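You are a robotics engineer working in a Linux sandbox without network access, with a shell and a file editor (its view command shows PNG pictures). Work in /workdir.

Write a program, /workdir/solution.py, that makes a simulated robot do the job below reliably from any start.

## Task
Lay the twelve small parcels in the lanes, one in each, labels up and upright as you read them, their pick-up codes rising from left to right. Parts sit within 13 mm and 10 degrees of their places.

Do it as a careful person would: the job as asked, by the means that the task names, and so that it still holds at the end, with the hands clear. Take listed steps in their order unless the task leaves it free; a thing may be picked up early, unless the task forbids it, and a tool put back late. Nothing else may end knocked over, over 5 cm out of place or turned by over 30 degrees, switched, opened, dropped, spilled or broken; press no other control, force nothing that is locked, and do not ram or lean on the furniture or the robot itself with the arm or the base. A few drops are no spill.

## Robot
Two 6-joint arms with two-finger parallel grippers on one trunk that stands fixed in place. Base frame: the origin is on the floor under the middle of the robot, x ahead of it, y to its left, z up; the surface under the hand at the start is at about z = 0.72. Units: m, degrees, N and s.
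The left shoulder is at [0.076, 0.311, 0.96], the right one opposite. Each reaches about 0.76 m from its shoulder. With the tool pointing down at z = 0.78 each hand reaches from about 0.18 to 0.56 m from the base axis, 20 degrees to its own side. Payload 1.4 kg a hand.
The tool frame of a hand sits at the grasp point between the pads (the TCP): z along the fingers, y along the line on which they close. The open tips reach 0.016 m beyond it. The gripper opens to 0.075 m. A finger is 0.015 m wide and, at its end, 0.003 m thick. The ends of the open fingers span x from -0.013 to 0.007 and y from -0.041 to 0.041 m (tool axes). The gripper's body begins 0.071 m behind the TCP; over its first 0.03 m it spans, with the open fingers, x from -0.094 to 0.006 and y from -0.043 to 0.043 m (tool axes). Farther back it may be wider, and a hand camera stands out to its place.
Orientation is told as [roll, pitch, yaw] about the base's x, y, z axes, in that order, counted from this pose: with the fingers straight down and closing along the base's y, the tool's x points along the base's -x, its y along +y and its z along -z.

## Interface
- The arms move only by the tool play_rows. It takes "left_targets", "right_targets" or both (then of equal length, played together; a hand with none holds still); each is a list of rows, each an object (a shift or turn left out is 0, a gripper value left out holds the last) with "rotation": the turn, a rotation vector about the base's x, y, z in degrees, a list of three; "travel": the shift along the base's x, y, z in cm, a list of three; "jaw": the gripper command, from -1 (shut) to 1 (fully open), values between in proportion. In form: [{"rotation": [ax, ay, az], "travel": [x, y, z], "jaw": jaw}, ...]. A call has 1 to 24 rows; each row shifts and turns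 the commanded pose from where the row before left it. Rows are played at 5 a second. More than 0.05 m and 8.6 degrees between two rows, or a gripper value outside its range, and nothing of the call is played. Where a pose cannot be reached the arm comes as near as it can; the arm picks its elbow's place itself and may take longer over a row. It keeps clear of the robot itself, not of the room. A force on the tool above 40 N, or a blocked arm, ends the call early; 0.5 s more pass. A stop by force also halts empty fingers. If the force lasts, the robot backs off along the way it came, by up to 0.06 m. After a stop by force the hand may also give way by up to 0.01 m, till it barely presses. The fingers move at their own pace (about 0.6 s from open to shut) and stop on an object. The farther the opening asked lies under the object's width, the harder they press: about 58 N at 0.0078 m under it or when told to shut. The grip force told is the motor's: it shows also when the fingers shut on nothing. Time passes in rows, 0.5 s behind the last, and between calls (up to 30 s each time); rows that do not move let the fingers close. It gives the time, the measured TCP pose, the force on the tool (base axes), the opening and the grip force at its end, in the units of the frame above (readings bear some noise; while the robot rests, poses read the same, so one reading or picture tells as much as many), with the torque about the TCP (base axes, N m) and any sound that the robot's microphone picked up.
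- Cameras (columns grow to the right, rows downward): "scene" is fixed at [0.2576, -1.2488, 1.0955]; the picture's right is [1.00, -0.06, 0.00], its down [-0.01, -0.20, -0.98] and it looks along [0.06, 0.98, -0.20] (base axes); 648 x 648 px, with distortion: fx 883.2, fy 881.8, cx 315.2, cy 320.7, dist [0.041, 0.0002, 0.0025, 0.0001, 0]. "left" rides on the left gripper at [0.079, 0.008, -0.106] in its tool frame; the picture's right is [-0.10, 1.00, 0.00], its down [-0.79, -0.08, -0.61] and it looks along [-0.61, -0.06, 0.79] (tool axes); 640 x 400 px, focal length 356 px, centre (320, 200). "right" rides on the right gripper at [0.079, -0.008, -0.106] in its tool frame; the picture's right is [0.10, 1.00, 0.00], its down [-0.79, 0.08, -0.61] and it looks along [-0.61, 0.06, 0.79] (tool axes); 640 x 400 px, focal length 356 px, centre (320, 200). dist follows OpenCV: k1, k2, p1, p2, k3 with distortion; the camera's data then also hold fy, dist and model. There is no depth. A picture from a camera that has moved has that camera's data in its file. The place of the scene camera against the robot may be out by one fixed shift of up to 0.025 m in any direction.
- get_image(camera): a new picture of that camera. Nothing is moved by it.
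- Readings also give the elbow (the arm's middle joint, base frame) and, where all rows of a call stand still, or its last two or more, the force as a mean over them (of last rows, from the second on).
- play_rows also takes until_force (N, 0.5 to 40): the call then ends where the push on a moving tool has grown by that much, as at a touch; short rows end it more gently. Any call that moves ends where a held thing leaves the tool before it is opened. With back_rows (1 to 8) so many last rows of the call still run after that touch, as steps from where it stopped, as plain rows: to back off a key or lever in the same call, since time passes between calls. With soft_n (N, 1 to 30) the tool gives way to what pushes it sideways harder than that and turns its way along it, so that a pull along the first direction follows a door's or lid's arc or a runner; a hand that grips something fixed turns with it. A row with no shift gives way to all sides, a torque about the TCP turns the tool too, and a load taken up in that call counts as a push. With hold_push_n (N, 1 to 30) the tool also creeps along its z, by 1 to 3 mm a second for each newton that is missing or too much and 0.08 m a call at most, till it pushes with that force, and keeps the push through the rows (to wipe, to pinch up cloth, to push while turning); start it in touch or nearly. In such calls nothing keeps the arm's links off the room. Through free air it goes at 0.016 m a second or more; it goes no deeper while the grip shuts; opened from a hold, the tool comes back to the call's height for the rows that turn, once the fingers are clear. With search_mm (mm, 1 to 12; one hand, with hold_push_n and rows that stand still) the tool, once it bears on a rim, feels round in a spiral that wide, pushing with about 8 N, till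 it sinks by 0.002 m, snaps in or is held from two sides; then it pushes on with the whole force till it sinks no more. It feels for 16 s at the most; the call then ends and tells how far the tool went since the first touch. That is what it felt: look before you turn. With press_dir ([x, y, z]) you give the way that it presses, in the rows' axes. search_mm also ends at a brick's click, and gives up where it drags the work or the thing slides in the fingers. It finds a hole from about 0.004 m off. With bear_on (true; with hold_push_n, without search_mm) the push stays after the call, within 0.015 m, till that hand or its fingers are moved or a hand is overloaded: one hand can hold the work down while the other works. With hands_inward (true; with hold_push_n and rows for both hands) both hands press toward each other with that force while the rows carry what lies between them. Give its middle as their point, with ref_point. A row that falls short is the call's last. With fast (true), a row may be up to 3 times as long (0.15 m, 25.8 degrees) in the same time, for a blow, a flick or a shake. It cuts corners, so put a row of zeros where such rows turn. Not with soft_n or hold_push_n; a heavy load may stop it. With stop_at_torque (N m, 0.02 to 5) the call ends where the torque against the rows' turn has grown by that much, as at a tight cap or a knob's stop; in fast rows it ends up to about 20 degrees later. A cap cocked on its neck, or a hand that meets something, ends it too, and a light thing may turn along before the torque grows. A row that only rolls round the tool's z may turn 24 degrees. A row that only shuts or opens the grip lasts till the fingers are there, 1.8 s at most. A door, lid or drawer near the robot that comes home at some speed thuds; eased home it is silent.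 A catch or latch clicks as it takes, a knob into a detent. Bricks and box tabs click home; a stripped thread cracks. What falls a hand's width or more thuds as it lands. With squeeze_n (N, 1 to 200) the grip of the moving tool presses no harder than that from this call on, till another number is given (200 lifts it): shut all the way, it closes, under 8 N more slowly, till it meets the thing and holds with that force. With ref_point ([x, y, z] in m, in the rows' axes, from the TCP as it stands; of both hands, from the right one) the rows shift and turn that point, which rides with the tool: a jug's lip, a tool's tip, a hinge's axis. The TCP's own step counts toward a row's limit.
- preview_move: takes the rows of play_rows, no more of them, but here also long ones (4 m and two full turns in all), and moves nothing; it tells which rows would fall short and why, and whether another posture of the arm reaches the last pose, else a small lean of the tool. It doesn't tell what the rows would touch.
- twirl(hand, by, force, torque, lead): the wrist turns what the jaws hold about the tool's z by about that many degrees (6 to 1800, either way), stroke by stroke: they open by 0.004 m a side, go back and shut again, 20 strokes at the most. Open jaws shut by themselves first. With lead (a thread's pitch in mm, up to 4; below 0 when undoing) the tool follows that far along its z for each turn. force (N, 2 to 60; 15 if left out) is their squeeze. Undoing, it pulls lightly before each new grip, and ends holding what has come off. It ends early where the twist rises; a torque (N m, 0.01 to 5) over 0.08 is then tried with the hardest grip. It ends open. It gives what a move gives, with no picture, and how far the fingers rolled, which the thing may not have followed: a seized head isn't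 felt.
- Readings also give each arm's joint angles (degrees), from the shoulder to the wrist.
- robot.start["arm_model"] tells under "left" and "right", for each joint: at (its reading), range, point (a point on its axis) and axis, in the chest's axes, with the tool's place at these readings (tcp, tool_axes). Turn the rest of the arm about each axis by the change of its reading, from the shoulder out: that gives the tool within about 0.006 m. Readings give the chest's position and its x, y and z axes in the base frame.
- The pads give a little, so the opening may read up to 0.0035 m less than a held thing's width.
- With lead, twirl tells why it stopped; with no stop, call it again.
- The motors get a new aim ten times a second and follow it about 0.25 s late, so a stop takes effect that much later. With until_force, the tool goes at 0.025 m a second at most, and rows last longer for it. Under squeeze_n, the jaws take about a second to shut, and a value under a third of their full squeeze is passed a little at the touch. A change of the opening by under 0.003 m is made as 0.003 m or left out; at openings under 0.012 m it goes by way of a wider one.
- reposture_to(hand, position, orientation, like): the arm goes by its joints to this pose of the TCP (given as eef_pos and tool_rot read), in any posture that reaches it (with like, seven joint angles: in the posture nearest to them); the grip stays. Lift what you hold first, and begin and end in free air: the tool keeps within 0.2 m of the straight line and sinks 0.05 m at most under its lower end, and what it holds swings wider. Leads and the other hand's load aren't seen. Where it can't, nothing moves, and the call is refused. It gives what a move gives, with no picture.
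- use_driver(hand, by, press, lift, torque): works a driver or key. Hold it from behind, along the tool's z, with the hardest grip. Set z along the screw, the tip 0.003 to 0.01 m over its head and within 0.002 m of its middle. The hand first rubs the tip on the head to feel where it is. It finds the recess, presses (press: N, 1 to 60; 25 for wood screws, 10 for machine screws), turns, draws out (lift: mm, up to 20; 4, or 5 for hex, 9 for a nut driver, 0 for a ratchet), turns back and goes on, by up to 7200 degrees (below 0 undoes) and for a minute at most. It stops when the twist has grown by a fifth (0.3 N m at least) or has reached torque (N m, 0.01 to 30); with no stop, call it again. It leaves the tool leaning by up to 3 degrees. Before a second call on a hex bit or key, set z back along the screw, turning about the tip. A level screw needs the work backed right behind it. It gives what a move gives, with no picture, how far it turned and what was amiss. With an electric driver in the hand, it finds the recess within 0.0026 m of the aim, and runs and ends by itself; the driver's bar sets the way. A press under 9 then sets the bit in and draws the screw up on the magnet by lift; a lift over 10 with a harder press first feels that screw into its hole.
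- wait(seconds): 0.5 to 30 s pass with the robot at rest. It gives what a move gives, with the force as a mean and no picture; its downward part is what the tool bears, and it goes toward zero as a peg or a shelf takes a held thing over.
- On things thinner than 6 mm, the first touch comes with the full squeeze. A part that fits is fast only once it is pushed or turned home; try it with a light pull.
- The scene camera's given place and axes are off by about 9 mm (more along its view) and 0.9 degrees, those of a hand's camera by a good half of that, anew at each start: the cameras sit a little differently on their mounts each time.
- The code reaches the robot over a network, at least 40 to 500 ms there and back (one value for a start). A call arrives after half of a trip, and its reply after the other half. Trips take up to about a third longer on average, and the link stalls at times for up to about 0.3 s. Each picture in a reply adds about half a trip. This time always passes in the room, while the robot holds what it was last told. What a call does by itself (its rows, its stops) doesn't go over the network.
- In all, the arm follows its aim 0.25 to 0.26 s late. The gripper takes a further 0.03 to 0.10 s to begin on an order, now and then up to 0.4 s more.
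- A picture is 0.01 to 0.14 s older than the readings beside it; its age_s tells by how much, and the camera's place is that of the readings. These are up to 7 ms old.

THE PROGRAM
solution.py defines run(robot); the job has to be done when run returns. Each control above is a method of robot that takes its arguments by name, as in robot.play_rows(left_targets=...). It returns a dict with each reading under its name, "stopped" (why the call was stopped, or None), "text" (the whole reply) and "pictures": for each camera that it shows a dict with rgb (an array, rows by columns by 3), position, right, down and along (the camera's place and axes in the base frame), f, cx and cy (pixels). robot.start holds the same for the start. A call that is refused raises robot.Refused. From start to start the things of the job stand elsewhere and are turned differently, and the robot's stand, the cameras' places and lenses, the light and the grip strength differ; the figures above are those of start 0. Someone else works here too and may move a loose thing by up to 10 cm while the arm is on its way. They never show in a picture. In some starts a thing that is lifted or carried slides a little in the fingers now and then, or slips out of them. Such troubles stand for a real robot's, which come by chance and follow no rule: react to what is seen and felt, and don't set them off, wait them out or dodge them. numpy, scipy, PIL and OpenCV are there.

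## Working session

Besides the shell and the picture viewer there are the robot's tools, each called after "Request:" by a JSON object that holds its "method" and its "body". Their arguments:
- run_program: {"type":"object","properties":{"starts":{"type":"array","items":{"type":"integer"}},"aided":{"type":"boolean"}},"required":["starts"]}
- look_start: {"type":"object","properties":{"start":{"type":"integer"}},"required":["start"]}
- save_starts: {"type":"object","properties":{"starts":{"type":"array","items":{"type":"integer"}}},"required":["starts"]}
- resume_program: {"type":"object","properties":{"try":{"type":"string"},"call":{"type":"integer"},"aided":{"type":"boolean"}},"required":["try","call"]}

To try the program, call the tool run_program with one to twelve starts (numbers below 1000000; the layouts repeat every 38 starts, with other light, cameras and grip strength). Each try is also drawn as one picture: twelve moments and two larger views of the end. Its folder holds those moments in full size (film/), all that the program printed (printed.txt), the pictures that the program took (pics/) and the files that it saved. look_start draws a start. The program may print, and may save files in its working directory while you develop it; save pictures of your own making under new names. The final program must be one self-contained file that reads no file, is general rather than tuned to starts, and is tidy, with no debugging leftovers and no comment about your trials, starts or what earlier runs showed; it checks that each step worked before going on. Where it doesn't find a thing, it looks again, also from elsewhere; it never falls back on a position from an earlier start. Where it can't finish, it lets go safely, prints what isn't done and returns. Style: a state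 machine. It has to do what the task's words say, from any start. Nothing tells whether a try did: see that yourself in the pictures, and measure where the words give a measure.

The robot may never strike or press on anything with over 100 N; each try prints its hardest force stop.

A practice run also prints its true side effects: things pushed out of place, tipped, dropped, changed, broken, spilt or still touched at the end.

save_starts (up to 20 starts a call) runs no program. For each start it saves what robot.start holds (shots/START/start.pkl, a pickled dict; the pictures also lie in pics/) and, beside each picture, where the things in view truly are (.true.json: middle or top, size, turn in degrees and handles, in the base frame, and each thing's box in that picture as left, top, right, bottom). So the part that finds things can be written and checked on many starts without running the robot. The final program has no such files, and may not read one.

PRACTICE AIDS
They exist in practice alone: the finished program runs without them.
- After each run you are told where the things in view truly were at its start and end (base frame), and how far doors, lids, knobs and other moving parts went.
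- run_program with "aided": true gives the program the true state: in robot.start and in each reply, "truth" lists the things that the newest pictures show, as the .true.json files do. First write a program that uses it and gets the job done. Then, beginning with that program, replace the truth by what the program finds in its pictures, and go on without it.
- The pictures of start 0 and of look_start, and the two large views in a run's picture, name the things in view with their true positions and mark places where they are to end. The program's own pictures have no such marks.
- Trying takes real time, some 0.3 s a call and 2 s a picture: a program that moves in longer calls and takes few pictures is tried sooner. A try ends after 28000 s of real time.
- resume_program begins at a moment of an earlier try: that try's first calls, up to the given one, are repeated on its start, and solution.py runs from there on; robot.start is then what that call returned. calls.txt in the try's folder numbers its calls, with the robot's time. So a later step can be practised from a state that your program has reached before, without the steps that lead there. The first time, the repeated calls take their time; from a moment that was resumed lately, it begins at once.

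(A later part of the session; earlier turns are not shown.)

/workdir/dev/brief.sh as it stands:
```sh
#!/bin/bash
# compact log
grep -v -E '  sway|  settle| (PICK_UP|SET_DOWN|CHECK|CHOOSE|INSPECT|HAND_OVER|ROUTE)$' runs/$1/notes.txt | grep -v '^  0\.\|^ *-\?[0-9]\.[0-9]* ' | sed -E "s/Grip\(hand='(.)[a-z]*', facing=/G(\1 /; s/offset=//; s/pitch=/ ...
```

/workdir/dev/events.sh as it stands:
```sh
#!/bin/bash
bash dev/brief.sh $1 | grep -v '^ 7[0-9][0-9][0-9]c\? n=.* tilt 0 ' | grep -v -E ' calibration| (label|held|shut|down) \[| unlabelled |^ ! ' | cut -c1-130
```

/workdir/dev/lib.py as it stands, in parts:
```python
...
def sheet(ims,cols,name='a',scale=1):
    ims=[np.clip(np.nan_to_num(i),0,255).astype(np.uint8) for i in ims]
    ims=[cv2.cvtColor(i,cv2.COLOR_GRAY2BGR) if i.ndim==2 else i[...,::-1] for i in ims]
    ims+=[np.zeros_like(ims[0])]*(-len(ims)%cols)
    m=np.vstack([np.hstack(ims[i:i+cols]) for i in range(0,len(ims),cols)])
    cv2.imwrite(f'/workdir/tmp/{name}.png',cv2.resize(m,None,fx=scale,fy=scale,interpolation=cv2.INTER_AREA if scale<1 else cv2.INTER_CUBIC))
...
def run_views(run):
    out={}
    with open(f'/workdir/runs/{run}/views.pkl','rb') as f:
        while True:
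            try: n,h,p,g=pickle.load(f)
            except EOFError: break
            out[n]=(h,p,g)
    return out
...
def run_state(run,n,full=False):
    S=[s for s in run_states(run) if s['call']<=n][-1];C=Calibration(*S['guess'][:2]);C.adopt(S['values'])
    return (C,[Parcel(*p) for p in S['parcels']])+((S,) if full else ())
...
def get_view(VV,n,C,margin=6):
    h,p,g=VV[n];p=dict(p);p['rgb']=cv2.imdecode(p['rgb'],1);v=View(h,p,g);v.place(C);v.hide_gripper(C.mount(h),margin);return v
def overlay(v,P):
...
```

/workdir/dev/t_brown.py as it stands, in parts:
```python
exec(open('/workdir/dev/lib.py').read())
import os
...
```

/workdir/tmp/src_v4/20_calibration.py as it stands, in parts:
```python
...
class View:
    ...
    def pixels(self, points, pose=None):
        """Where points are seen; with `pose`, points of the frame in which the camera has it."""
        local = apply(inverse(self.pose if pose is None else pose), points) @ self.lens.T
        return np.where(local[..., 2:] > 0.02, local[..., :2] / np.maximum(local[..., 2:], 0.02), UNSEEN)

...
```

```bash
cd /workdir && bash dev/events.sh 016_start7 | grep -v -E ' (grasp|taken|onward) ' | cut -c1-110 | head -150
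```

```text
 0 0 0.0 ORIENT
 3 3 2.1 SURVEY
 62 233 116.2 parcels 12 
 ?c n=0 [-212.4 183.1 15.4] yaw 11.3 tilt 180 [112.9 50.6 30.9]
 ?c n=0 [-176.5 -77.5 21.1] yaw -0.8 tilt 180 [116.7 48.6 42.2]
 62 235 116.2 move None [-0.212 0.183 0.015] 11 G(l 0, 0.025, -10) False
 64 244 129.3 box [94.2 99.9] [-0.6 -0.2 -0. 0. 0. -0.2]
 71 265 148.6 read [((0.92), 7102, ([-35.2, 0.4, 0.4, 0.1, 0.6, 0.5]))]
 85 305 180.2 move None [-0.176 -0.078 0.021] -1 G(l 0, 0.025, -10) False
 88 316 191.4 box [95.2 99.6] [-1.3 0.4 -0. 0. 0. -0.4]
 97 336 213.0 read [((0.92), 7208, ([-37. , 1.4, 2.6, -0.1, -0.3, -0.1]))]
 111 377 244.1 move 7415 [-0.2 0.01 0.019] -9 G(r 0, 0.0, -10) (([-0.004, -0.396, 0.012]), 0)
 121 398 265.6 MISCHIEF 7415 [ -53.5 -163.6 151.8] 0.0
 121 398 265.6 RECOVER
 122 402 270.0 SURVEY
 177 1536 344.1 parcels 11 
 7415 n=4 [ -50.5 -159.2 67. ] yaw -65.9 tilt 1 [124. 54.6 38.6]
 ?c n=0 [ -1.7 -108.3 26.9] yaw 180.0 tilt 180 [112.2 52. 29.8]
 230 1739 470.3 parcels 11 
 7415 n=8 [ -50. -159.2 67.1] yaw -65.9 tilt 1 [124. 54.6 38.6]
 ?c n=0 [ -1.4 -108.4 26.6] yaw 179.9 tilt 180 [113. 52.2 29.2]
 279 2001 600.1 parcels 11 
 7415 n=12 [ -50.1 -159. 67. ] yaw -65.9 tilt 1 [124. 54.6 38.6]
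 ?c n=0 [ -1.5 -108.4 26.6] yaw -180.0 tilt 180 [112.9 52.2 29.3]
 279 2002 600.1 move None [-0.001 -0.108 0.027] -180 G(r 180, 0.0, -26) (([-0.205, 0. , 0. ]), -30)
 281 2031 634.5 box [66.2 99.7] [-0.5 0.8 -0. -0. -0. 1. ]
 293 2070 661.8 box [98.1 98.7] [-4.9 -0.4 -0. 0. 0. -1.3]
 293 2071 661.8 move None [-0.209 0.003 0.015] -29 G(l 0, 0.025, 0) False
 297 2084 675.7 box [99.3 99.4] [ 7.9 0.5 -0. 0. -0. 0.4]
 305 2119 698.2 read []
 317 2165 731.4 SURVEY
 373 2378 859.6 parcels 12 
 ?c n=0 [-166.2 1.5 15.4] yaw 0.1 tilt 180 [112.7 49.5 30.8]
 ?c n=0 [ -0.2 -179.7 29.7] yaw -0.4 tilt 180 [114.1 50.7 35.3]
 ? n=0 [ -44.6 -227.1 47.8] yaw 96.8 tilt 180 [116.5 42.9 55.5]
 373 2383 859.6 move None [-0.166 0.001 0.015] 0 G(l 0, 0.025, 0) False
 375 2404 893.8 box [90.8 99.3] [-0.7 -0. -0. 0. 0. -0.7]
 383 2431 917.7 read [((0.92), 7102, ([ 37.6, -0.6, 2.9, 0.3, -0.3, 179.5]))]
 398 2812 1034.9 move None [-0.045 -0.227 0.048] 97 G(r 180, 0.025, 0) False
 401 2825 1046.4 box [14.5 99.1] [-14.2 2.3 -0. 0. -0. 2.7]
 405 2835 1052.6 box [41.5 12.3] [ 2.5 12. -0. 0. 0. -10.4]
 405 2835 1052.6 SURVEY
 456 3041 1165.9 parcels 11 
 ?c n=0 [ 0.1 -179.7 29.4] yaw 179.6 tilt 180 [114.2 51.2 34.9]
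 505 3273 1279.6 parcels 11 
 ?c n=0 [ 0. -179.8 29.5] yaw 179.7 tilt 180 [114.2 51.2 35. ]
 556 3481 1398.7 parcels 11 
 ?c n=0 [ -0.2 -179.8 29.7] yaw -0.3 tilt 180 [114.1 51.2 35.3]
 556 3483 1398.7 move None [-0. -0.18 0.03] 0 G(r 0, 0.0, -18) (([-0.225, -0.48 , 0. ]), -30)
 558 3493 1416.7 box [69.2 99.5] [ 0. -1. -0. -0. -0. 0.6]
 572 3518 1445.3 box [96.3 99.7] [ 3. 0.3 -0. 0. 0. -0.3]
 572 3519 1445.3 move None [-0.223 -0.482 0.018] -30 G(r 0, 0.025, -10) False
 574 3523 1450.2 box [98.4 99.6] [-0.1 0.7 -0. 0. -0. 0.4]
 581 3543 1471.8 read []
 592 3570 1502.8 SURVEY
 641 3730 1610.2 parcels 12 
 7415 n=4 [-103.7 -232.1 31. ] yaw -28.2 tilt 12 [124. 54.6 38.6]
 ?c n=0 [-163. 191.4 18.6] yaw -0.4 tilt 180 [115.3 49. 37.2]
 641 3731 1610.2 move None [-0.163 0.191 0.019] 0 G(l 0, 0.025, -10) False
 643 3738 1619.9 box [95.3 99.8] [-1.4 -0.6 -0. 0. -0. 0.6]
 651 3763 1642.3 read [((0.92), 7021, ([-34.4, 1.9, -0.6, 0.2, -0.3, -0.9]))]
 669 3821 1684.0 move 7415 [-0.104 -0.232 0.031] -28 G(r 0, 0.0, -10) (([-0.004, -0.396, 0.012]), 0)
 678 3844 1705.6 MISCHIEF 7415 [-154.3 -267.5 130.3] 0.0
 678 3844 1705.6 RECOVER
 679 3846 1708.8 SURVEY
 730 3984 1814.5 parcels 12 
 7425 n=1 [-153.6 -229.8 23. ] yaw 50.7 tilt 13 [124. 56. 46.]
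 730 3985 1814.5 move 7425 [-0.154 -0.23 0.023] 51 G(l 180, 0.025, -42) (([-0.185, 0.48 , 0. ]), 150)
 733 3996 1828.8 label False
 735 3999 1831.9 label False
 735 3999 1831.9 SURVEY
 779 4095 1901.5 parcels 11 
 7425 n=1 [-153.1 -234.3 23.6] yaw 49.0 tilt 17 [124. 56. 46.]
 828 4236 2032.4 parcels 11 
 7445 n=1 [-151. -235.5 26.5] yaw 47.8 tilt 24 [124. 56. 46.]
 877 4376 2140.4 parcels 11 
 7445 n=1 [-150.6 -236.5 28.2] yaw 46.1 tilt 28 [124. 56. 46.]
 877 4377 2140.4 move 7445 [-0.151 -0.236 0.028] 46 G(r 0, -0.025, -18) (([-0.004, -0.396, 0.012]), 0)
 879 4384 2150.8 label False
 885 4394 2163.8 RECOVER
 886 4396 2166.6 STOP the right hand fell short
 886 4396 2166.6 RECOVER
 888 4400 2171.7 SURVEY
 934 4502 2237.3 parcels 11 
 7415 n=2 [-142.7 -231. 37.3] yaw 43.3 tilt 27 [124. 56. 46.]
 978 4624 2329.2 parcels 11 
 7415 n=2 [-142.9 -230.9 37.4] yaw 43.3 tilt 27 [124. 56. 46.]
1027 4774 2462.3 parcels 12 
 7415 n=2 [-142.7 -230.8 37.7] yaw 43.3 tilt 27 [124. 56. 46.]
 ? n=0 [-217.5 -265.8 16.6] yaw 99.1 tilt 180 [114.6 57.1 33.3]
1027 4776 2462.3 move 7415 [-0.143 -0.231 0.038] 43 G(l 0, 0.025, 12) (([-0.205, 0.168, 0. ]), 15)
1034 4796 2487.2 RECOVER
1036 4803 2495.5 SURVEY
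1087 4958 2597.9 parcels 11 
 7425 n=1 [-137.2 -231. 29.8] yaw 40.4 tilt 28 [124. 56. 46.]
1133 5083 2667.2 parcels 11 
 7445 n=1 [-132.3 -230.7 22.4] yaw 43.9 tilt 23 [124. 56. 46.]
1177 5227 2760.1 parcels 11 
 7425 n=2 [-137.9 -232. 32.6] yaw 39.2 tilt 29 [124. 56. 46.]
1177 5229 2760.1 move 7035 [-0.167 0.09 0.013] 3 G(l 0, 0.0, -10) (([-0.004, 0.252, 0.012]), 0)
1185 5276 2809.1 MISCHIEF 7035 [-182.7 416.3 150.1] -0.0
1185 5276 2809.1 RECOVER
1186 5278 2811.3 SURVEY
1235 5431 2909.7 parcels 10 
 7435 n=1 [-135.6 -231.2 27. ] yaw 43.1 tilt 23 [124. 56. 46.]
1284 5586 3016.4 parcels 11 
 7435 n=2 [-137.8 -233. 32.9] yaw 39.3 tilt 29 [124. 56. 46.]
 ? n=0 [-219.1 -264.7 15.6] yaw 98.2 tilt 180 [114.7 53.9 31.1]
1328 5713 3084.6 parcels 10 
 7435 n=2 [-137.8 -232.8 32.9] yaw 39.3 tilt 29 [124. 56. 46.]
1328 5714 3084.6 move 7102 [-0.206 0. 0.016] -30 G(l 0, 0.0, -18) (([-0.004, 0.108, 0.012]), 0)
1342 5755 3143.1 move 7146 [-0.001 0.324 0.027] -2 G(l 0, 0.0, -42) (([-0.004, -0.036, 0.012]), 0)
1351 5772 3165.1 MISCHIEF 7146 [-95.7 158.1 157.7] -68.8128
1351 5772 3165.1 RECOVER
1352 5775 3169.8 SURVEY
1406 5912 3284.2 parcels 10 
 7410 n=1 [-140.4 -232.8 37.6] yaw 39.7 tilt 28 [124. 56. 46.]
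 ? n=0 [-127. 80.8 17.3] yaw 17.1 tilt 180 [115.2 49.4 34.6]
1460 6058 3407.5 parcels 10 
 7410 n=1 [-140.5 -232.7 37.5] yaw 39.7 tilt 28 [124. 56. 46.]
 ? n=0 [-127. 80.9 17.3] yaw 16.8 tilt 180 [115.2 49.1 34.6]
1519 6234 3541.9 parcels 11 
 7410 n=1 [-140.4 -232.6 37.5] yaw 39.7 tilt 28 [124. 56. 46.]
 ? n=0 [-126.9 80.9 17.2] yaw 16.8 tilt 180 [115.2 48.9 34.5]
 ? n=0 [-220.4 -266.4 15.4] yaw 100.1 tilt 180 [114.6 53.9 30.9]
1519 6236 3541.9 move None [-0.127 0.081 0.017] 17 G(l 0, 0.025, -10) False
1521 6249 3562.4 box [25.9 0. ] [-0.2 -2.2 -0. 0. 0. -1.3]
1523 6252 3565.7 box [25.4 0. ] [ 0. 1.7 -0. 0. 0. -1.8]
1523 6252 3565.7 SURVEY
1577 6407 3679.5 parcels 10 
 ? n=0 [-126.8 80.9 17.1] yaw 16.7 tilt 180 [115.2 49. 34.1]
 ? n=0 [-148.4 -254.4 16.7] yaw 94.3 tilt 180 [120. 45.9 33.3]
1628 6582 3793.1 parcels 10 
 7425 n=1 [-135.2 -230.9 24.6] yaw 43.5 tilt 21 [124. 56. 46.]
 ? n=0 [-126.7 80.7 16.9] yaw 16.5 tilt 180 [115.2 49.1 33.8]
1687 6811 3925.4 parcels 11 
 7415 n=1 [-141. -233. 37.8] yaw 39.7 tilt 28 [124. 56. 46.]
 ? n=0 [-126.8 80.7 17. ] yaw 16.6 tilt 180 [115.2 49. 34.1]
 ? n=0 [-216.5 -263.1 15.8] yaw 95.4 tilt 180 [114.7 55.7 31.6]
1687 6812 3925.4 move None [-0.127 0.081 0.017] 17 G(l 0, 0.025, 12) False
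1689 6831 3944.8 box [39.8 0. ] [-0.1 -1.7 -0. 0. 0. -2.9]
1691 6836 3948.1 box [32.4 81.4] [-0.7 1. -0. 0. 0. -1.6]
1691 6836 3948.1 SURVEY
1747 7030 4069.2 parcels 10 
 7470 n=1 [-140.4 -232.4 36.1] yaw 40.3 tilt 27 [124. 56. 46.]
 ? n=0 [-126.9 80.5 17.1] yaw 16.7 tilt 180 [115.2 49. 34.3]
1796 7216 4180.5 parcels 10 
 7470 n=2 [-140.5 -232.8 35.9] yaw 40.2 tilt 28 [124. 56. 46.]
 ? n=0 [-126.9 80.8 17.2] yaw 16.9 tilt 180 [115.2 49. 34.4]
1850 7427 4303.1 parcels 10 
```

```bash
cd /workdir && grep -n -B12 -A3 'fell short' runs/016_start10/notes.txt | cut -c1-250 | head -40; cat > dev/near.py <<'EOF'
exec(open('/workdir/dev/lib.py').read())
# crops round a point in all views between two calls
run=sys.argv[1];a,b=map(int,sys.argv[2:4]);pt=np.array([float(x) for x in sys.argv[4:7]])/1e3
VV=run_views(run);C,P=run_state(run,b+1);ims=[]
for n in VV:
    if a<n<=b:
        v=get_view(VV,n,C);px=v.pixels(pt)
        if 20<px[0]<620 and 10<px[1]<300 and not np.isnan(v.grey[int(px[1]),int(px[0])]):
            im=overlay(v,P) if 'o' in sys.argv else v.rgb
            s=int(0.09*v.lens[0,0]/np.linalg.norm(v.eye-pt));im=cv2.getRectSubPix(im,(2*s,2*s),tuple(map(float,px)));im=cv2.resize(im,(320,320),interpolation=cv2.INTER_CUBIC)
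            cv2.putText(im,str(n),(5,20),0,.7,(255,255,0),2);ims.append(im)
sheet(ims[-15:],5)
EOF
python dev/near.py 016_start10 468 521 -140 48 25
```

```text
84-  82  310  159.3 CHOOSE
85-  82  311  159.3 move None [-0.219  0.176  0.015] 1 Grip(hand='left', facing=0, offset=0.025, pitch=12) False
86-  82  311  159.3 INSPECT
87-  84  317  164.7   sway [-0.3  0.1  0. ] 126.814
88-  84  317  164.7 box [ 98.1 100. ] [-1.3 -1.3 -0.   0.   0.  -0.2]
89-  84  317  164.7 PICK_UP
90-  85  318  166.4   settle [ 0.4 -0.4  0.7  0.1 -0.2 -0.1] 127.6384 [0.7, 0.4, -0.3]
91-  86  319  169.0   settle [-0.5 -0.1  0.5 -0.2  0.1 -0.1] 129.0509 [0.6, -0.2, 0.1]
92-  87  321  170.7 shut [-1.1 -0.2 -0.6 -0.4  0.3 -0.3] 0.0516 24.1
93-  88  324  172.8 HAND_OVER
94-   ! 90 None ["right hand out of reach, approached as far as the arm can: row 11 (row 11: the arm would meet the robot's body; short by 0.019 m and 7.0 degrees)"]
95-   ! 91 None ["right hand out of reach, approached as far as the arm can: row 1 (row 1: the arm would meet the robot's body; short by 0.009 m and 3.0 degrees)"]
96:  91  337  182.0 STOP the right hand fell short
97-  91  337  182.0 RECOVER
98-  92  340  184.9 ROUTE
99-  92  341  184.9 onward 1.9482 [-0.165 -0.096  0.   ] -30.0
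```

View /workdir/tmp/a.png

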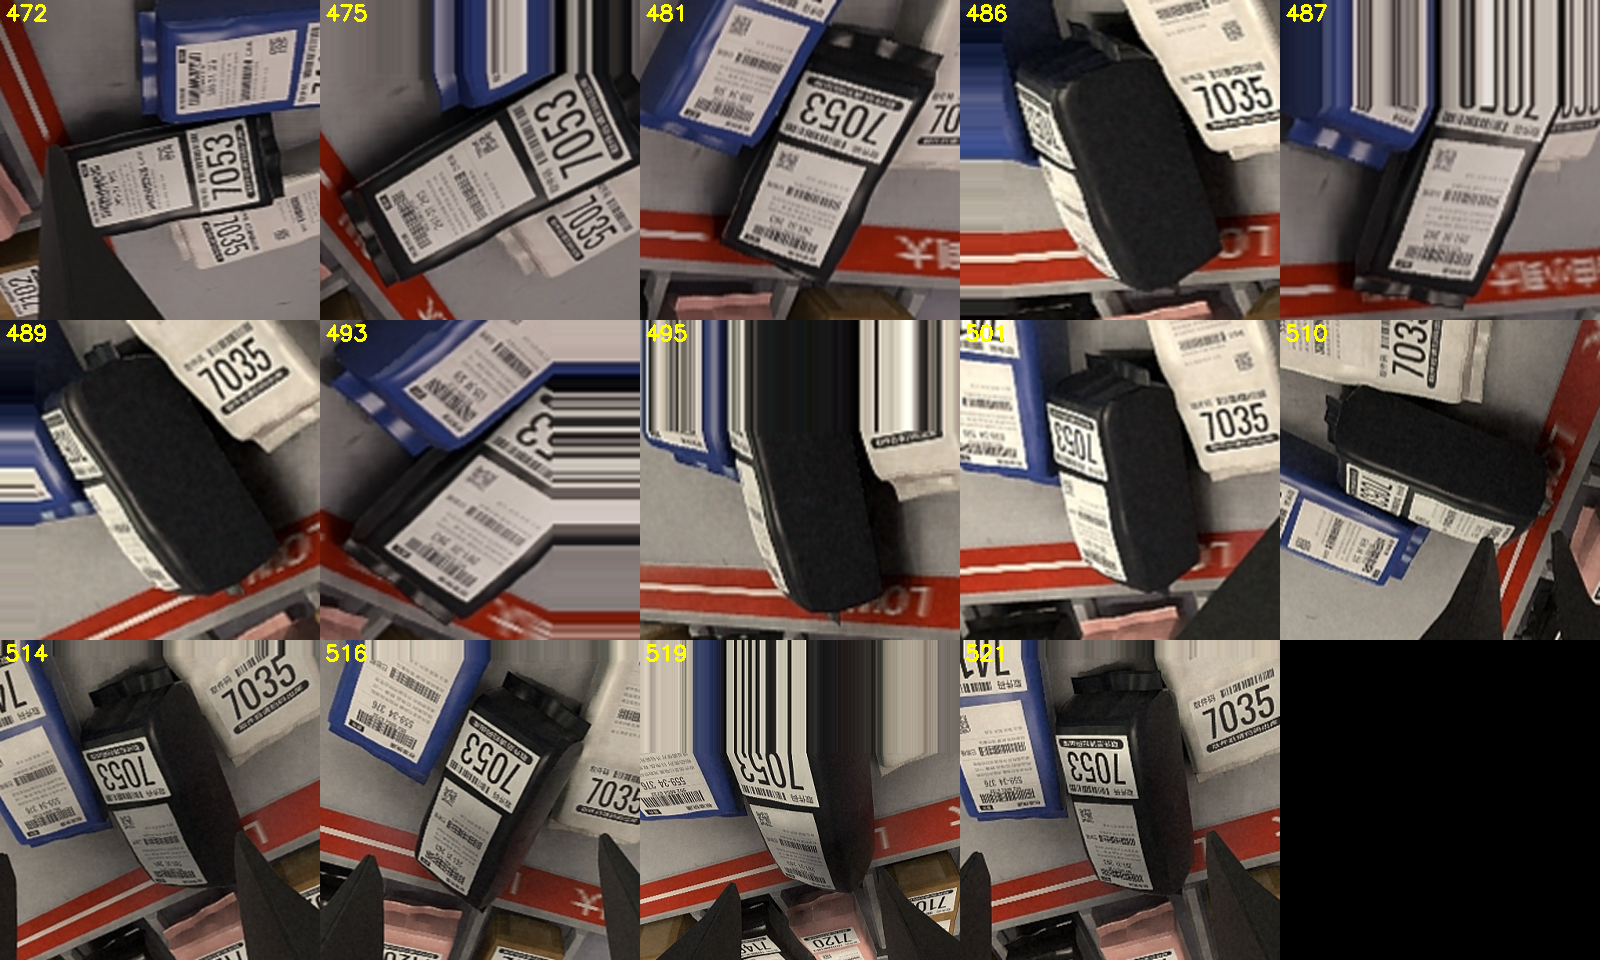

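```bash
cd /workdir; ls; wc -l src/*; cat src/00*.py src/10*.py src/20*.py
```

```text
dev
notes.txt
pics
runs
shots
solution.py
src
start0
tmp
  150 src/10_geometry.py
  329 src/20_calibration.py
  257 src/30_labels.py
  237 src/35_parcels.py
  121 src/40_space.py
  147 src/45_arms.py
  192 src/50_planner.py
  516 src/60_job.py
 1949 total
import collections
import contextlib
import enum
import functools
import itertools
import math
from dataclasses import dataclass, replace

import cv2
import numpy as np
from scipy.spatial.transform import Rotation

# ----------------------------------------------------------------------------
# Geometry. Poses are 4 x 4 matrices; lengths are in metres, angles in degrees.
#
# Table frame:  origin on the table top under the middle of the rack, x away
#               from the robot, y to the left, z up.
# Hand frame:   at the grasp point; z up the fingers, y the closing line, the
#               camera on the -x side.
# Parcel frame: at its middle; z out of the labelled face, x to the head of
#               the writing.
# ----------------------------------------------------------------------------

SIDE = {"left": 1, "right": -1}
TABLE_HEIGHT = 0.72
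TABLE_FRONT, TABLE_END, WALL = -0.2956, 0.549, 0.128

LANES = 12
LANE_PITCH = 0.072
LANE_FLOOR = 0.012
RACK_END = 0.438
RACK_FRONT, RACK_BACK = -0.094, 0.073
DIVIDER_TOP, DIVIDER_HALF = 0.020, 0.0036
SIGN_FOOT, SIGN_HEAD = (-0.0930, 0.0020), (-0.0730, 0.0170)  # x, z of the sloped strip
SIGN_RED = (-0.438, 0.307)                                   # y span of its red part


def shift(x=0.0, y=0.0, z=0.0):
    pose = np.eye(4)
    pose[:3, 3] = x, y, z
    return pose


def turn(axis, degrees):
    i, j = {"x": (1, 2), "y": (2, 0), "z": (0, 1)}[axis]
    c, s = math.cos(math.radians(degrees)), math.sin(math.radians(degrees))
    pose = np.eye(4)
    pose[i, i], pose[i, j], pose[j, i], pose[j, j] = c, -s, s, c
    return pose


def nudge(six):
    """The pose of a shift and a rotation vector."""
    pose = shift(*six[:3])
    pose[:3, :3] = cv2.Rodrigues(np.radians(six[3:6]))[0]
    return pose


def inverse(pose):
    back = np.eye(4)
    back[:3, :3] = pose[:3, :3].T
    back[:3, 3] = -pose[:3, :3].T @ pose[:3, 3]
    return back


def apply(pose, points):
    """Points under one pose, or a list of points under each of many poses."""
    origin = pose[:3, 3] if pose.ndim == 2 else pose[..., None, :3, 3]
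    return np.asarray(points) @ pose[..., :3, :3].swapaxes(-1, -2) + origin


def between(start, end):
    """The shift and the rotation vector from one pose to another, in their common frame."""
    twist = Rotation.from_matrix(end[:3, :3] @ start[:3, :3].T).as_rotvec(degrees=True)
    return np.r_[end[:3, 3] - start[:3, 3], twist]


def moved(pose, six):
    """The counterpart of `between`."""
    out = nudge(six) @ pose
    out[:3, 3] = pose[:3, 3] + six[:3]
    return out


def relative(start, end):
    """The shift and the rotation vector from one pose to another, along the first one's axes."""
    return between(np.eye(4), inverse(start) @ end)


def apart(a, b):
    """The distance and the angle between two poses."""
    six = between(a, b)
    return np.linalg.norm(six[:3]), np.linalg.norm(six[3:])


def heading(pose):
    return math.degrees(math.atan2(pose[1, 0], pose[0, 0]))


def levelled(pose):
    return shift(*pose[:3, 3]) @ turn("z", heading(pose))


def other_hand(hand):
    return "left" if hand == "right" else "right"


def lane_y(lane):
    return ((LANES - 1) / 2 - lane) * LANE_PITCH


# ----------------------------------------------------------------------------
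# Arm kinematics, in the frame of the arm's own shoulder
# ----------------------------------------------------------------------------

SHOULDER = {hand: shift(0.06, 0.3 * side, 0.96) for hand, side in SIDE.items()}
JOINT_LOW = np.array([-148.0, -88.0, 22.0, -88.0, -88.0, -118.0])
JOINT_HIGH = np.array([148.0, 118.0, 175.0, 88.0, 88.0, 118.0])
SHOULDER_OUT, UPPER_ARM, FOREARM, ELBOW_CRANK, WRIST = 0.02, 0.264, 0.245, 0.06, 0.074
WRIST_IN_HAND = np.array([0.044, 0.0, 0.1663])


def forward(q):
    return (turn("z", q[0]) @ shift(x=SHOULDER_OUT) @ turn("y", q[1]) @ shift(z=UPPER_ARM)
            @ turn("y", q[2] - 90) @ shift(FOREARM, 0, ELBOW_CRANK) @ turn("y", q[3] - 90)
            @ shift(z=-WRIST) @ turn("x", q[4]) @ turn("z", q[5]) @ shift(*-WRIST_IN_HAND))


def joints_for(poses):
    """The joint angles for one pose of the hand or many; beyond its reach the arm is stretched."""
    x, y, z = np.moveaxis(poses[..., :3, :3] @ WRIST_IN_HAND + poses[..., :3, 3], -1, 0)
    swing = np.arctan2(y, x)
    cos, sin = np.cos(swing)[..., None], np.sin(swing)[..., None]
    ahead = cos * poses[..., 0, :3] + sin * poses[..., 1, :3]
    aside = cos * poses[..., 1, :3] - sin * poses[..., 0, :3]
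    pitch = np.arctan2(ahead[..., 2], poses[..., 2, 2])
    out = np.hypot(x, y) - SHOULDER_OUT + WRIST * np.sin(pitch)
    up = z + WRIST * np.cos(pitch)
    forearm = math.hypot(FOREARM, ELBOW_CRANK)
    bend = np.arccos(np.clip((out ** 2 + up ** 2 - UPPER_ARM ** 2 - forearm ** 2)
                             / (2 * UPPER_ARM * forearm), -1, 1))
    lift = np.arctan2(out, up) - np.arctan2(forearm * np.sin(bend), UPPER_ARM + forearm * np.cos(bend))
    elbow = bend + math.atan2(ELBOW_CRANK, FOREARM)
    return np.degrees(np.stack([swing, lift, elbow, pitch + math.pi - lift - elbow,
                                np.arcsin(np.clip(-aside[..., 2], -1, 1)),
                                np.arctan2(aside[..., 0], aside[..., 1])], axis=-1))


def joint_room(q):
    return np.minimum(q - JOINT_LOW, JOINT_HIGH - q).min(axis=-1)
# ----------------------------------------------------------------------------
# Pictures from the hand cameras
# ----------------------------------------------------------------------------

def camera_mount(side):
    along = np.array([0.609, -0.0598 * side, -0.7909])
    right = np.array([0.0975 * side, 0.9952, 0.0])
    mount = shift(-0.0798, 0.0078 * side, 0.1066)
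    mount[:3, :3] = Rotation.from_matrix(np.c_[right, np.cross(along, right), along]).as_matrix()
    return mount


CAMERA_MOUNT = {hand: camera_mount(side) for hand, side in SIDE.items()}

# Corners of the left finger, y counted from its pad.
FINGER = np.array([[-0.007, 0.0, -0.016], [0.007, 0.0, -0.016], [-0.007, 0.003, -0.016],
                   [-0.007, 0.0, 0.070], [0.060, 0.0, 0.060], [0.094, 0.0, 0.070],
                   [-0.007, 0.028, 0.055], [0.060, 0.028, 0.060]])
FINGERTIP = np.array([-0.005, 0.0017, -0.016])
GRIPPER_ROW = 318  # below this row a picture shows the gripper's body
UNSEEN = -9        # the pixel given for a point behind the camera


class View:
    """A picture and the true pose of the camera that took it."""

    def __init__(self, hand, picture, gap):
        self.hand, self.gap, self.rgb = hand, gap, picture["rgb"]
        self.lens = np.array([[picture["f"], 0, picture["cx"] - 0.5],
                              [0, picture["f"], picture["cy"] - 0.5], [0, 0, 1]])
        told = shift(*picture["position"])
        told[:3, :3] = Rotation.from_matrix(
            np.c_[picture["right"], picture["down"], picture["along"]]).as_matrix()
        self.joints = joints_for(inverse(SHOULDER[hand]) @ told @ inverse(CAMERA_MOUNT[hand]))
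        self.slack = np.zeros(6)
        self.pose = self.colour = self.grey = None

    def place(self, calibration):
        self.pose = calibration.camera_pose(self)

    def hide_gripper(self, mount, margin, fingers=(1, -1)):
        """Prepares the colour and grey pictures, with NaN where the gripper is seen."""
        self.colour = self.rgb.astype(np.float32)
        self.colour[GRIPPER_ROW:] = np.nan
        for side in fingers:
            corners = (FINGER + [0, self.gap / 2, 0]) * [1, side, 1]
            self.colour[self.silhouette(corners, mount, margin)] = np.nan
        self.grey = self.colour.mean(axis=2)

    def silhouette(self, corners, pose=None, margin=0):
        """The pixels that a convex body covers, and so many more round it."""
        covered, pixels = np.zeros(self.rgb.shape[:2], np.uint8), self.pixels(corners, pose)
        if (pixels != UNSEEN).all():
            outline = cv2.convexHull(pixels.astype(np.int32))
            cv2.fillConvexPoly(covered, outline, 1)
            cv2.polylines(covered, [outline], True, 1, 2 * margin)
        return covered > 0

    @property
    def eye(self):
        return self.pose[:3, 3]

    def pixels(self, points, pose=None):
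        """Where points are seen; with `pose`, points of the frame in which the camera has it."""
        local = apply(inverse(self.pose if pose is None else pose), points) @ self.lens.T
        return np.where(local[..., 2:] > 0.02, local[..., :2] / np.maximum(local[..., 2:], 0.02), UNSEEN)

    def rays(self, pixels):
        return np.c_[pixels, np.ones(len(pixels))] @ np.linalg.inv(self.lens).T @ self.pose[:3, :3].T

    def ground(self, height):
        """For each pixel, the x and the y at which its ray comes down to this height."""
        rays = self.rays(np.indices(self.rgb.shape[:2])[::-1].reshape(2, -1).T)
        points = self.eye + rays * (height - self.eye[2]) / np.minimum(rays[:, 2:], -1e-6)
        return points.T[:2].reshape(2, *self.rgb.shape[:2])

    def sample(self, image, points):
        """The values of one of this view's images at a two-dimensional array of points."""
        return cv2.remap(image, self.pixels(points).astype(np.float32), None, cv2.INTER_LINEAR,
                         borderValue=(np.nan,) * 3)

    def red(self):
        """1 where the red of the rack's strip is seen, 0 elsewhere, NaN on the gripper."""
        colour = cv2.GaussianBlur(self.colour, (3, 3), 0)
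        share = (colour[..., 0] - colour[..., 1]) / (colour.sum(axis=2) + 20)
        return np.where(np.isnan(share), np.nan, share > 0.26).astype(np.float32)


# ----------------------------------------------------------------------------
# Calibration: the rack's known edges tell where the arms truly are
# ----------------------------------------------------------------------------

class Calibration:
    """Maps between what the motors read and true poses in the table frame.

    Its values are the rack's x, y and turn before the robot and, for each arm,
    the shoulder's pose (6), five joint zeros, the sag of two wrist joints and
    the camera's seat on its mount (6).
    """

    ARM_GUESS = np.r_[np.zeros(4), -0.5, 0.0, 1.1, -0.5, np.zeros(3), -1.2, -0.8, np.zeros(6)]
    ARM_SPREAD = np.r_[[0.01] * 3, [1.5] * 3, 0.7, 0.7, 2.5, 2.5, 4.0, 0.5, 0.7,
                       0.004, 0.004, 0.006, [0.5] * 3]
    VIEW_SPREAD = np.r_[[0.0004] * 3, [0.08] * 3]

    def __init__(self, rack_x=0.0, rack_y=0.0):
        self.guess = np.r_[rack_x, rack_y, 0.0, self.ARM_GUESS, self.ARM_GUESS]
        self.spread = np.r_[0.05, 0.08, 3.0, self.ARM_SPREAD, self.ARM_SPREAD]
        self.adopt(self.guess.copy())

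    def adopt(self, values):
        self.values = values
        self.arm = dict(zip(SIDE, values[3:].reshape(2, -1)))
        self.base = turn("z", -values[2]) @ shift(-values[0], -values[1], -TABLE_HEIGHT)
        self.shoulder = {hand: self.base @ SHOULDER[hand] @ nudge(self.arm[hand][:6]) for hand in SIDE}
        self.from_table = {hand: inverse(pose) for hand, pose in self.shoulder.items()}

    def mount(self, hand):
        return moved(CAMERA_MOUNT[hand], self.arm[hand][13:])

    def joint_error(self, hand, q):
        arm, pitch = self.arm[hand], np.radians(q[..., 1:4].sum(axis=-1) - 180)
        error = np.zeros_like(q) + np.r_[0.0, arm[6:11]]
        error[..., 3] += arm[11] * np.sin(pitch)
        error[..., 4] += arm[12] * np.sin(np.radians(q[..., 4])) * np.cos(pitch)
        return error

    def hand_pose(self, hand, q):
        return self.shoulder[hand] @ forward(q + self.joint_error(hand, q))

    def camera_pose(self, view):
        return moved(self.hand_pose(view.hand, view.joints) @ self.mount(view.hand), view.slack)

    def joints(self, hand, pose):
        """The readings of the joints at which the hand truly has this pose."""
        q = joints_for(self.from_table[hand] @ pose)
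        return q - self.joint_error(hand, q - self.joint_error(hand, q))

    def fit(self, views):
        """Fits all values to the views, from coarse to fine; tells whether they agree."""
        stages = [(strip_sides, 0.060, 12.0), (strip_sides, 0.020, 3.0), (strip_outline, 0.020, 3.0),
                  (rack_edges, 0.016, 2.0), (rack_edges, 0.006, 1.0), (rack_edges, 0.003, 0.6)]
        tips = fingertips(views)
        for view in views:
            view.hide_gripper(self.mount(view.hand), 22)
            view.place(self)
        for finder, reach, scatter in stages:
            sightings = [finder(view, reach) for view in views]
            for softness in (6.0, 3.0, 1.5, 1.0, 1.0):
                misses = self.improve(views, sightings, tips, scatter * softness)
        return all(sum((abs(miss) < 1.0).sum() for view, miss in zip(views, misses)
                       if view.hand == hand) > 300 for hand in SIDE)

    def improve(self, views, sightings, tips, scatter):
        """One robust Gauss-Newton step; returns each view's misses in pixels."""
        count = len(self.values)
        spread = np.r_[self.spread, np.tile(self.VIEW_SPREAD, len(views))]
        offset = np.r_[self.values - self.guess, np.ravel([view.slack for view in views])]
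        normal, gradient = np.eye(len(spread)), offset / spread
        slopes = self.slopes(lambda: [between(view.pose, self.camera_pose(view)) for view in views])
        misses = []
        for index, (view, (points, alongs, pixels)) in enumerate(zip(views, sightings)):
            rays = view.rays(pixels)
            rays *= view.lens[0, 0] / np.linalg.norm(rays, axis=1, keepdims=True)
            planes = np.cross(points - view.eye, alongs)
            lengths = np.linalg.norm(planes, axis=1, keepdims=True)
            miss = (rays * planes / lengths).sum(axis=1)
            by_pose = np.c_[np.cross(rays, alongs), np.radians(np.cross(rays, planes))] / lengths
            slope = np.zeros((len(miss), len(spread)))
            slope[:, :count] = by_pose @ slopes[index]
            slope[:, count + 6 * index:count + 6 * index + 6] = by_pose * self.VIEW_SPREAD
            weight = 0.5 / scatter ** 2 / (1 + (miss / scatter) ** 2) ** 2
            normal += slope.T @ (slope * weight[:, None])
            gradient += slope.T @ (miss * weight)
            misses.append(miss)
        miss = self.tip_misses(tips)
        slope = self.slopes(lambda: self.tip_misses(tips) - miss)
        weight = 1 / (1 + (miss / scatter / 3) ** 2) ** 2
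        normal[:count, :count] += slope.T @ (slope * weight[:, None])
        gradient[:count] += slope.T @ (miss * weight)
        step = -np.linalg.solve(normal, gradient) * spread
        self.adopt(self.values + step[:count])
        for view, slack in zip(views, step[count:].reshape(-1, 6)):
            view.slack += slack
            view.place(self)
        return misses

    def slopes(self, change):
        """How a result changes when each value changes by its spread; values on the last axis."""
        values, columns = self.values, []
        for step in 1e-3 * np.diag(self.spread):
            self.adopt(values + step)
            columns.append(np.array(change()) / 1e-3)
        self.adopt(values)
        return np.stack(columns, axis=-1)

    def tip_misses(self, tips):
        return np.ravel([view.pixels(point, self.mount(view.hand)) - pixel
                         for view, point, pixel in tips])


def fingertips(views):
    """Finds the fingertips, which stay dark while the scene changes: (view, point, pixel) each."""
    tips = []
    for hand, wide in itertools.product(SIDE, (False, True)):
        alike = [view for view in views if view.hand == hand and (view.gap > 0.07) == wide]
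        if len(alike) < 2:
            continue
        brightest = np.max([view.rgb[:220].mean(axis=2) for view in alike], axis=0)
        _, blobs = cv2.connectedComponents((brightest < 0.5 * np.median(brightest)).astype(np.uint8))
        pixels = []
        for blob in np.flatnonzero(np.bincount(blobs[-1])[1:] > 15) + 1:
            rows, columns = np.nonzero(blobs == blob)
            pixels.append((columns[rows < rows[0] + 3].mean(), rows[0] - 0.5))
        if len(pixels) == 2:
            tips += [(alike[0], (FINGERTIP + [0, alike[0].gap / 2, 0]) * [1, side, 1], pixel)
                     for side, pixel in zip((-1, 1), sorted(pixels))]
    return tips


X_AXIS, Y_AXIS, Z_AXIS = np.eye(3)
SIGN_SLOPE = np.array([SIGN_HEAD[0] - SIGN_FOOT[0], 0, SIGN_HEAD[1] - SIGN_FOOT[1]])
SIGN_SLOPE /= np.linalg.norm(SIGN_SLOPE)
SCAN_STEP = 0.0005


def scan(view, image, points, along, across, reach):
    """Profiles of an image across an edge at the given points, and the offsets they cover."""
    offsets = np.arange(-round(reach / SCAN_STEP), round(reach / SCAN_STEP) + 1) * SCAN_STEP
    lines = points[:, None] + offsets[:, None] * across
    profiles = np.mean([view.sample(image, lines + aside * along)
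                        for aside in (-0.002, -0.001, 0, 0.001, 0.002)], axis=0)
    return profiles, offsets


def sighting(view, points, along, across, offsets, found):
    """Points of an edge, its direction there and the pixels at which it was seen."""
    seen = view.pixels(points + offsets[:, None] * across)
    return points[found], np.tile(along, (found.sum(), 1)), seen[found]


def together(parts):
    return tuple(np.concatenate(column) for column in zip(*parts))


def red_border(view, red, points, along, outward, reach, blank):
    """Where the red ends going outward, if a stretch without red is in view beyond."""
    profiles, offsets = scan(view, red, points, along, outward, reach + blank)
    last = profiles.shape[1] - 1 - np.argmax(profiles[:, ::-1] > 0.5, axis=1)
    beyond = last[:, None] + np.arange(1, round(blank / SCAN_STEP))
    padded = np.pad(profiles, ((0, 0), (0, beyond.shape[1] + 1)), constant_values=np.nan)
    found = ~np.isnan(np.take_along_axis(padded, beyond, axis=1)).any(axis=1)
    return sighting(view, points, along, outward, offsets[last], found)


def strip_line(x_z, ys):
    return np.c_[np.full(len(ys), x_z[0]), ys, np.full(len(ys), x_z[1])]


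def strip_sides(view, reach):
    red, ys = view.red(), np.arange(SIGN_RED[0], SIGN_RED[1], 0.015)
    return together([
        red_border(view, red, strip_line(SIGN_FOOT, ys), Y_AXIS, -SIGN_SLOPE, reach, 0.006),
        red_border(view, red, strip_line(SIGN_HEAD, ys), Y_AXIS, SIGN_SLOPE, reach, 0.006)])


def strip_outline(view, reach):
    red, parts = view.red(), [strip_sides(view, reach)]
    for y, outward in zip(SIGN_RED, (-Y_AXIS, Y_AXIS)):
        points = strip_line(SIGN_FOOT, [y]) + np.linspace(0.005, 0.020, 8)[:, None] * SIGN_SLOPE
        parts.append(red_border(view, red, points, SIGN_SLOPE, outward, 0.12, 0.035))
    return together(parts)


def brightness_edge(view, image, points, along, across, reach, half_width=None):
    """Finds a rise in brightness along `across`, or a bright bar of the given half width."""
    bar = round((half_width or 0) / SCAN_STEP)
    profiles, offsets = scan(view, image, points, along, across, reach + (bar + 5) * SCAN_STEP)
    level = np.log(profiles + 15)
    rise = sum(level[:, 4 + k:level.shape[1] - 4 + k] - level[:, 4 - k:level.shape[1] - 4 - k]
               for k in (1, 2, 3)) / 3
    if bar:
        up, down = np.maximum(rise[:, :-2 * bar], 0), np.maximum(-rise[:, 2 * bar:], 0)
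        rise = np.sqrt(up * down)
    offsets = offsets[4 + bar:len(offsets) - 4 - bar]
    found = ~np.isnan(rise).any(axis=1)
    rise = np.nan_to_num(rise)
    peak = np.argmax(rise[:, 1:-1], axis=1) + 1
    before, top, after = (rise[np.arange(len(rise)), peak + k] for k in (-1, 0, 1))
    found &= (top > 0.025) & (top > before) & (top > after)
    fine = (before - after) / np.minimum(2 * (before + after - 2 * top), -1e-6)
    return sighting(view, points, along, across, offsets[peak] + fine * SCAN_STEP, found)


def rack_edges(view, reach):
    green = np.ascontiguousarray(view.colour[..., 1])
    ys = np.arange(-RACK_END + 0.01, RACK_END, 0.015)
    bars = np.array([[x, lane_y(lane - 0.5), DIVIDER_TOP] for lane in range(LANES + 1)
                     for x in np.arange(-0.052, 0.05, 0.012)])
    bars = bars[abs(bars[:, 1] - view.eye[1]) < 0.8 * view.eye[2]]
    front = strip_line((TABLE_FRONT, 0), np.arange(-TABLE_END + 0.02, TABLE_END, 0.015))
    parts = [brightness_edge(view, green, front, Y_AXIS, X_AXIS, reach)]
    if len(bars):
        parts.append(brightness_edge(view, green, bars, X_AXIS, Y_AXIS, reach, DIVIDER_HALF))
    if reach > 0.004:
        return together(parts + [strip_outline(view, reach)])
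    for x_z, outward in ((SIGN_FOOT, -SIGN_SLOPE), (SIGN_HEAD, SIGN_SLOPE)):
        parts.append(brightness_edge(view, green, strip_line(x_z, ys), Y_AXIS, outward, reach))
    return together(parts)


def locate_rack(views):
    """The rack's rough x and y before the robot from one view of each hand, or None."""
    strips = {}
    for view in views:
        view.place(Calibration())
        view.hide_gripper(CAMERA_MOUNT[view.hand], 0)
        rays = view.rays(np.argwhere(view.red() > 0.5)[:, ::-1])
        rays = rays[rays[:, 2] < -0.3]
        points = view.eye + rays * ((SIGN_HEAD[1] / 2 - view.eye[2]) / rays[:, 2:])
        if len(points) < 300:
            return None
        nearest = np.percentile(points[:, 0], 10)
        strips[view.hand] = points[points[:, 0] < nearest + 0.09]
    x = np.mean([np.median(points[:, 0]) for points in strips.values()])
    ends = np.percentile(strips["left"][:, 1], 99.5) + np.percentile(strips["right"][:, 1], 0.5)
    return x - (SIGN_FOOT[0] + SIGN_HEAD[0]) / 2, (ends - sum(SIGN_RED)) / 2

cat: 'src/00*.py': No such file or directory
```

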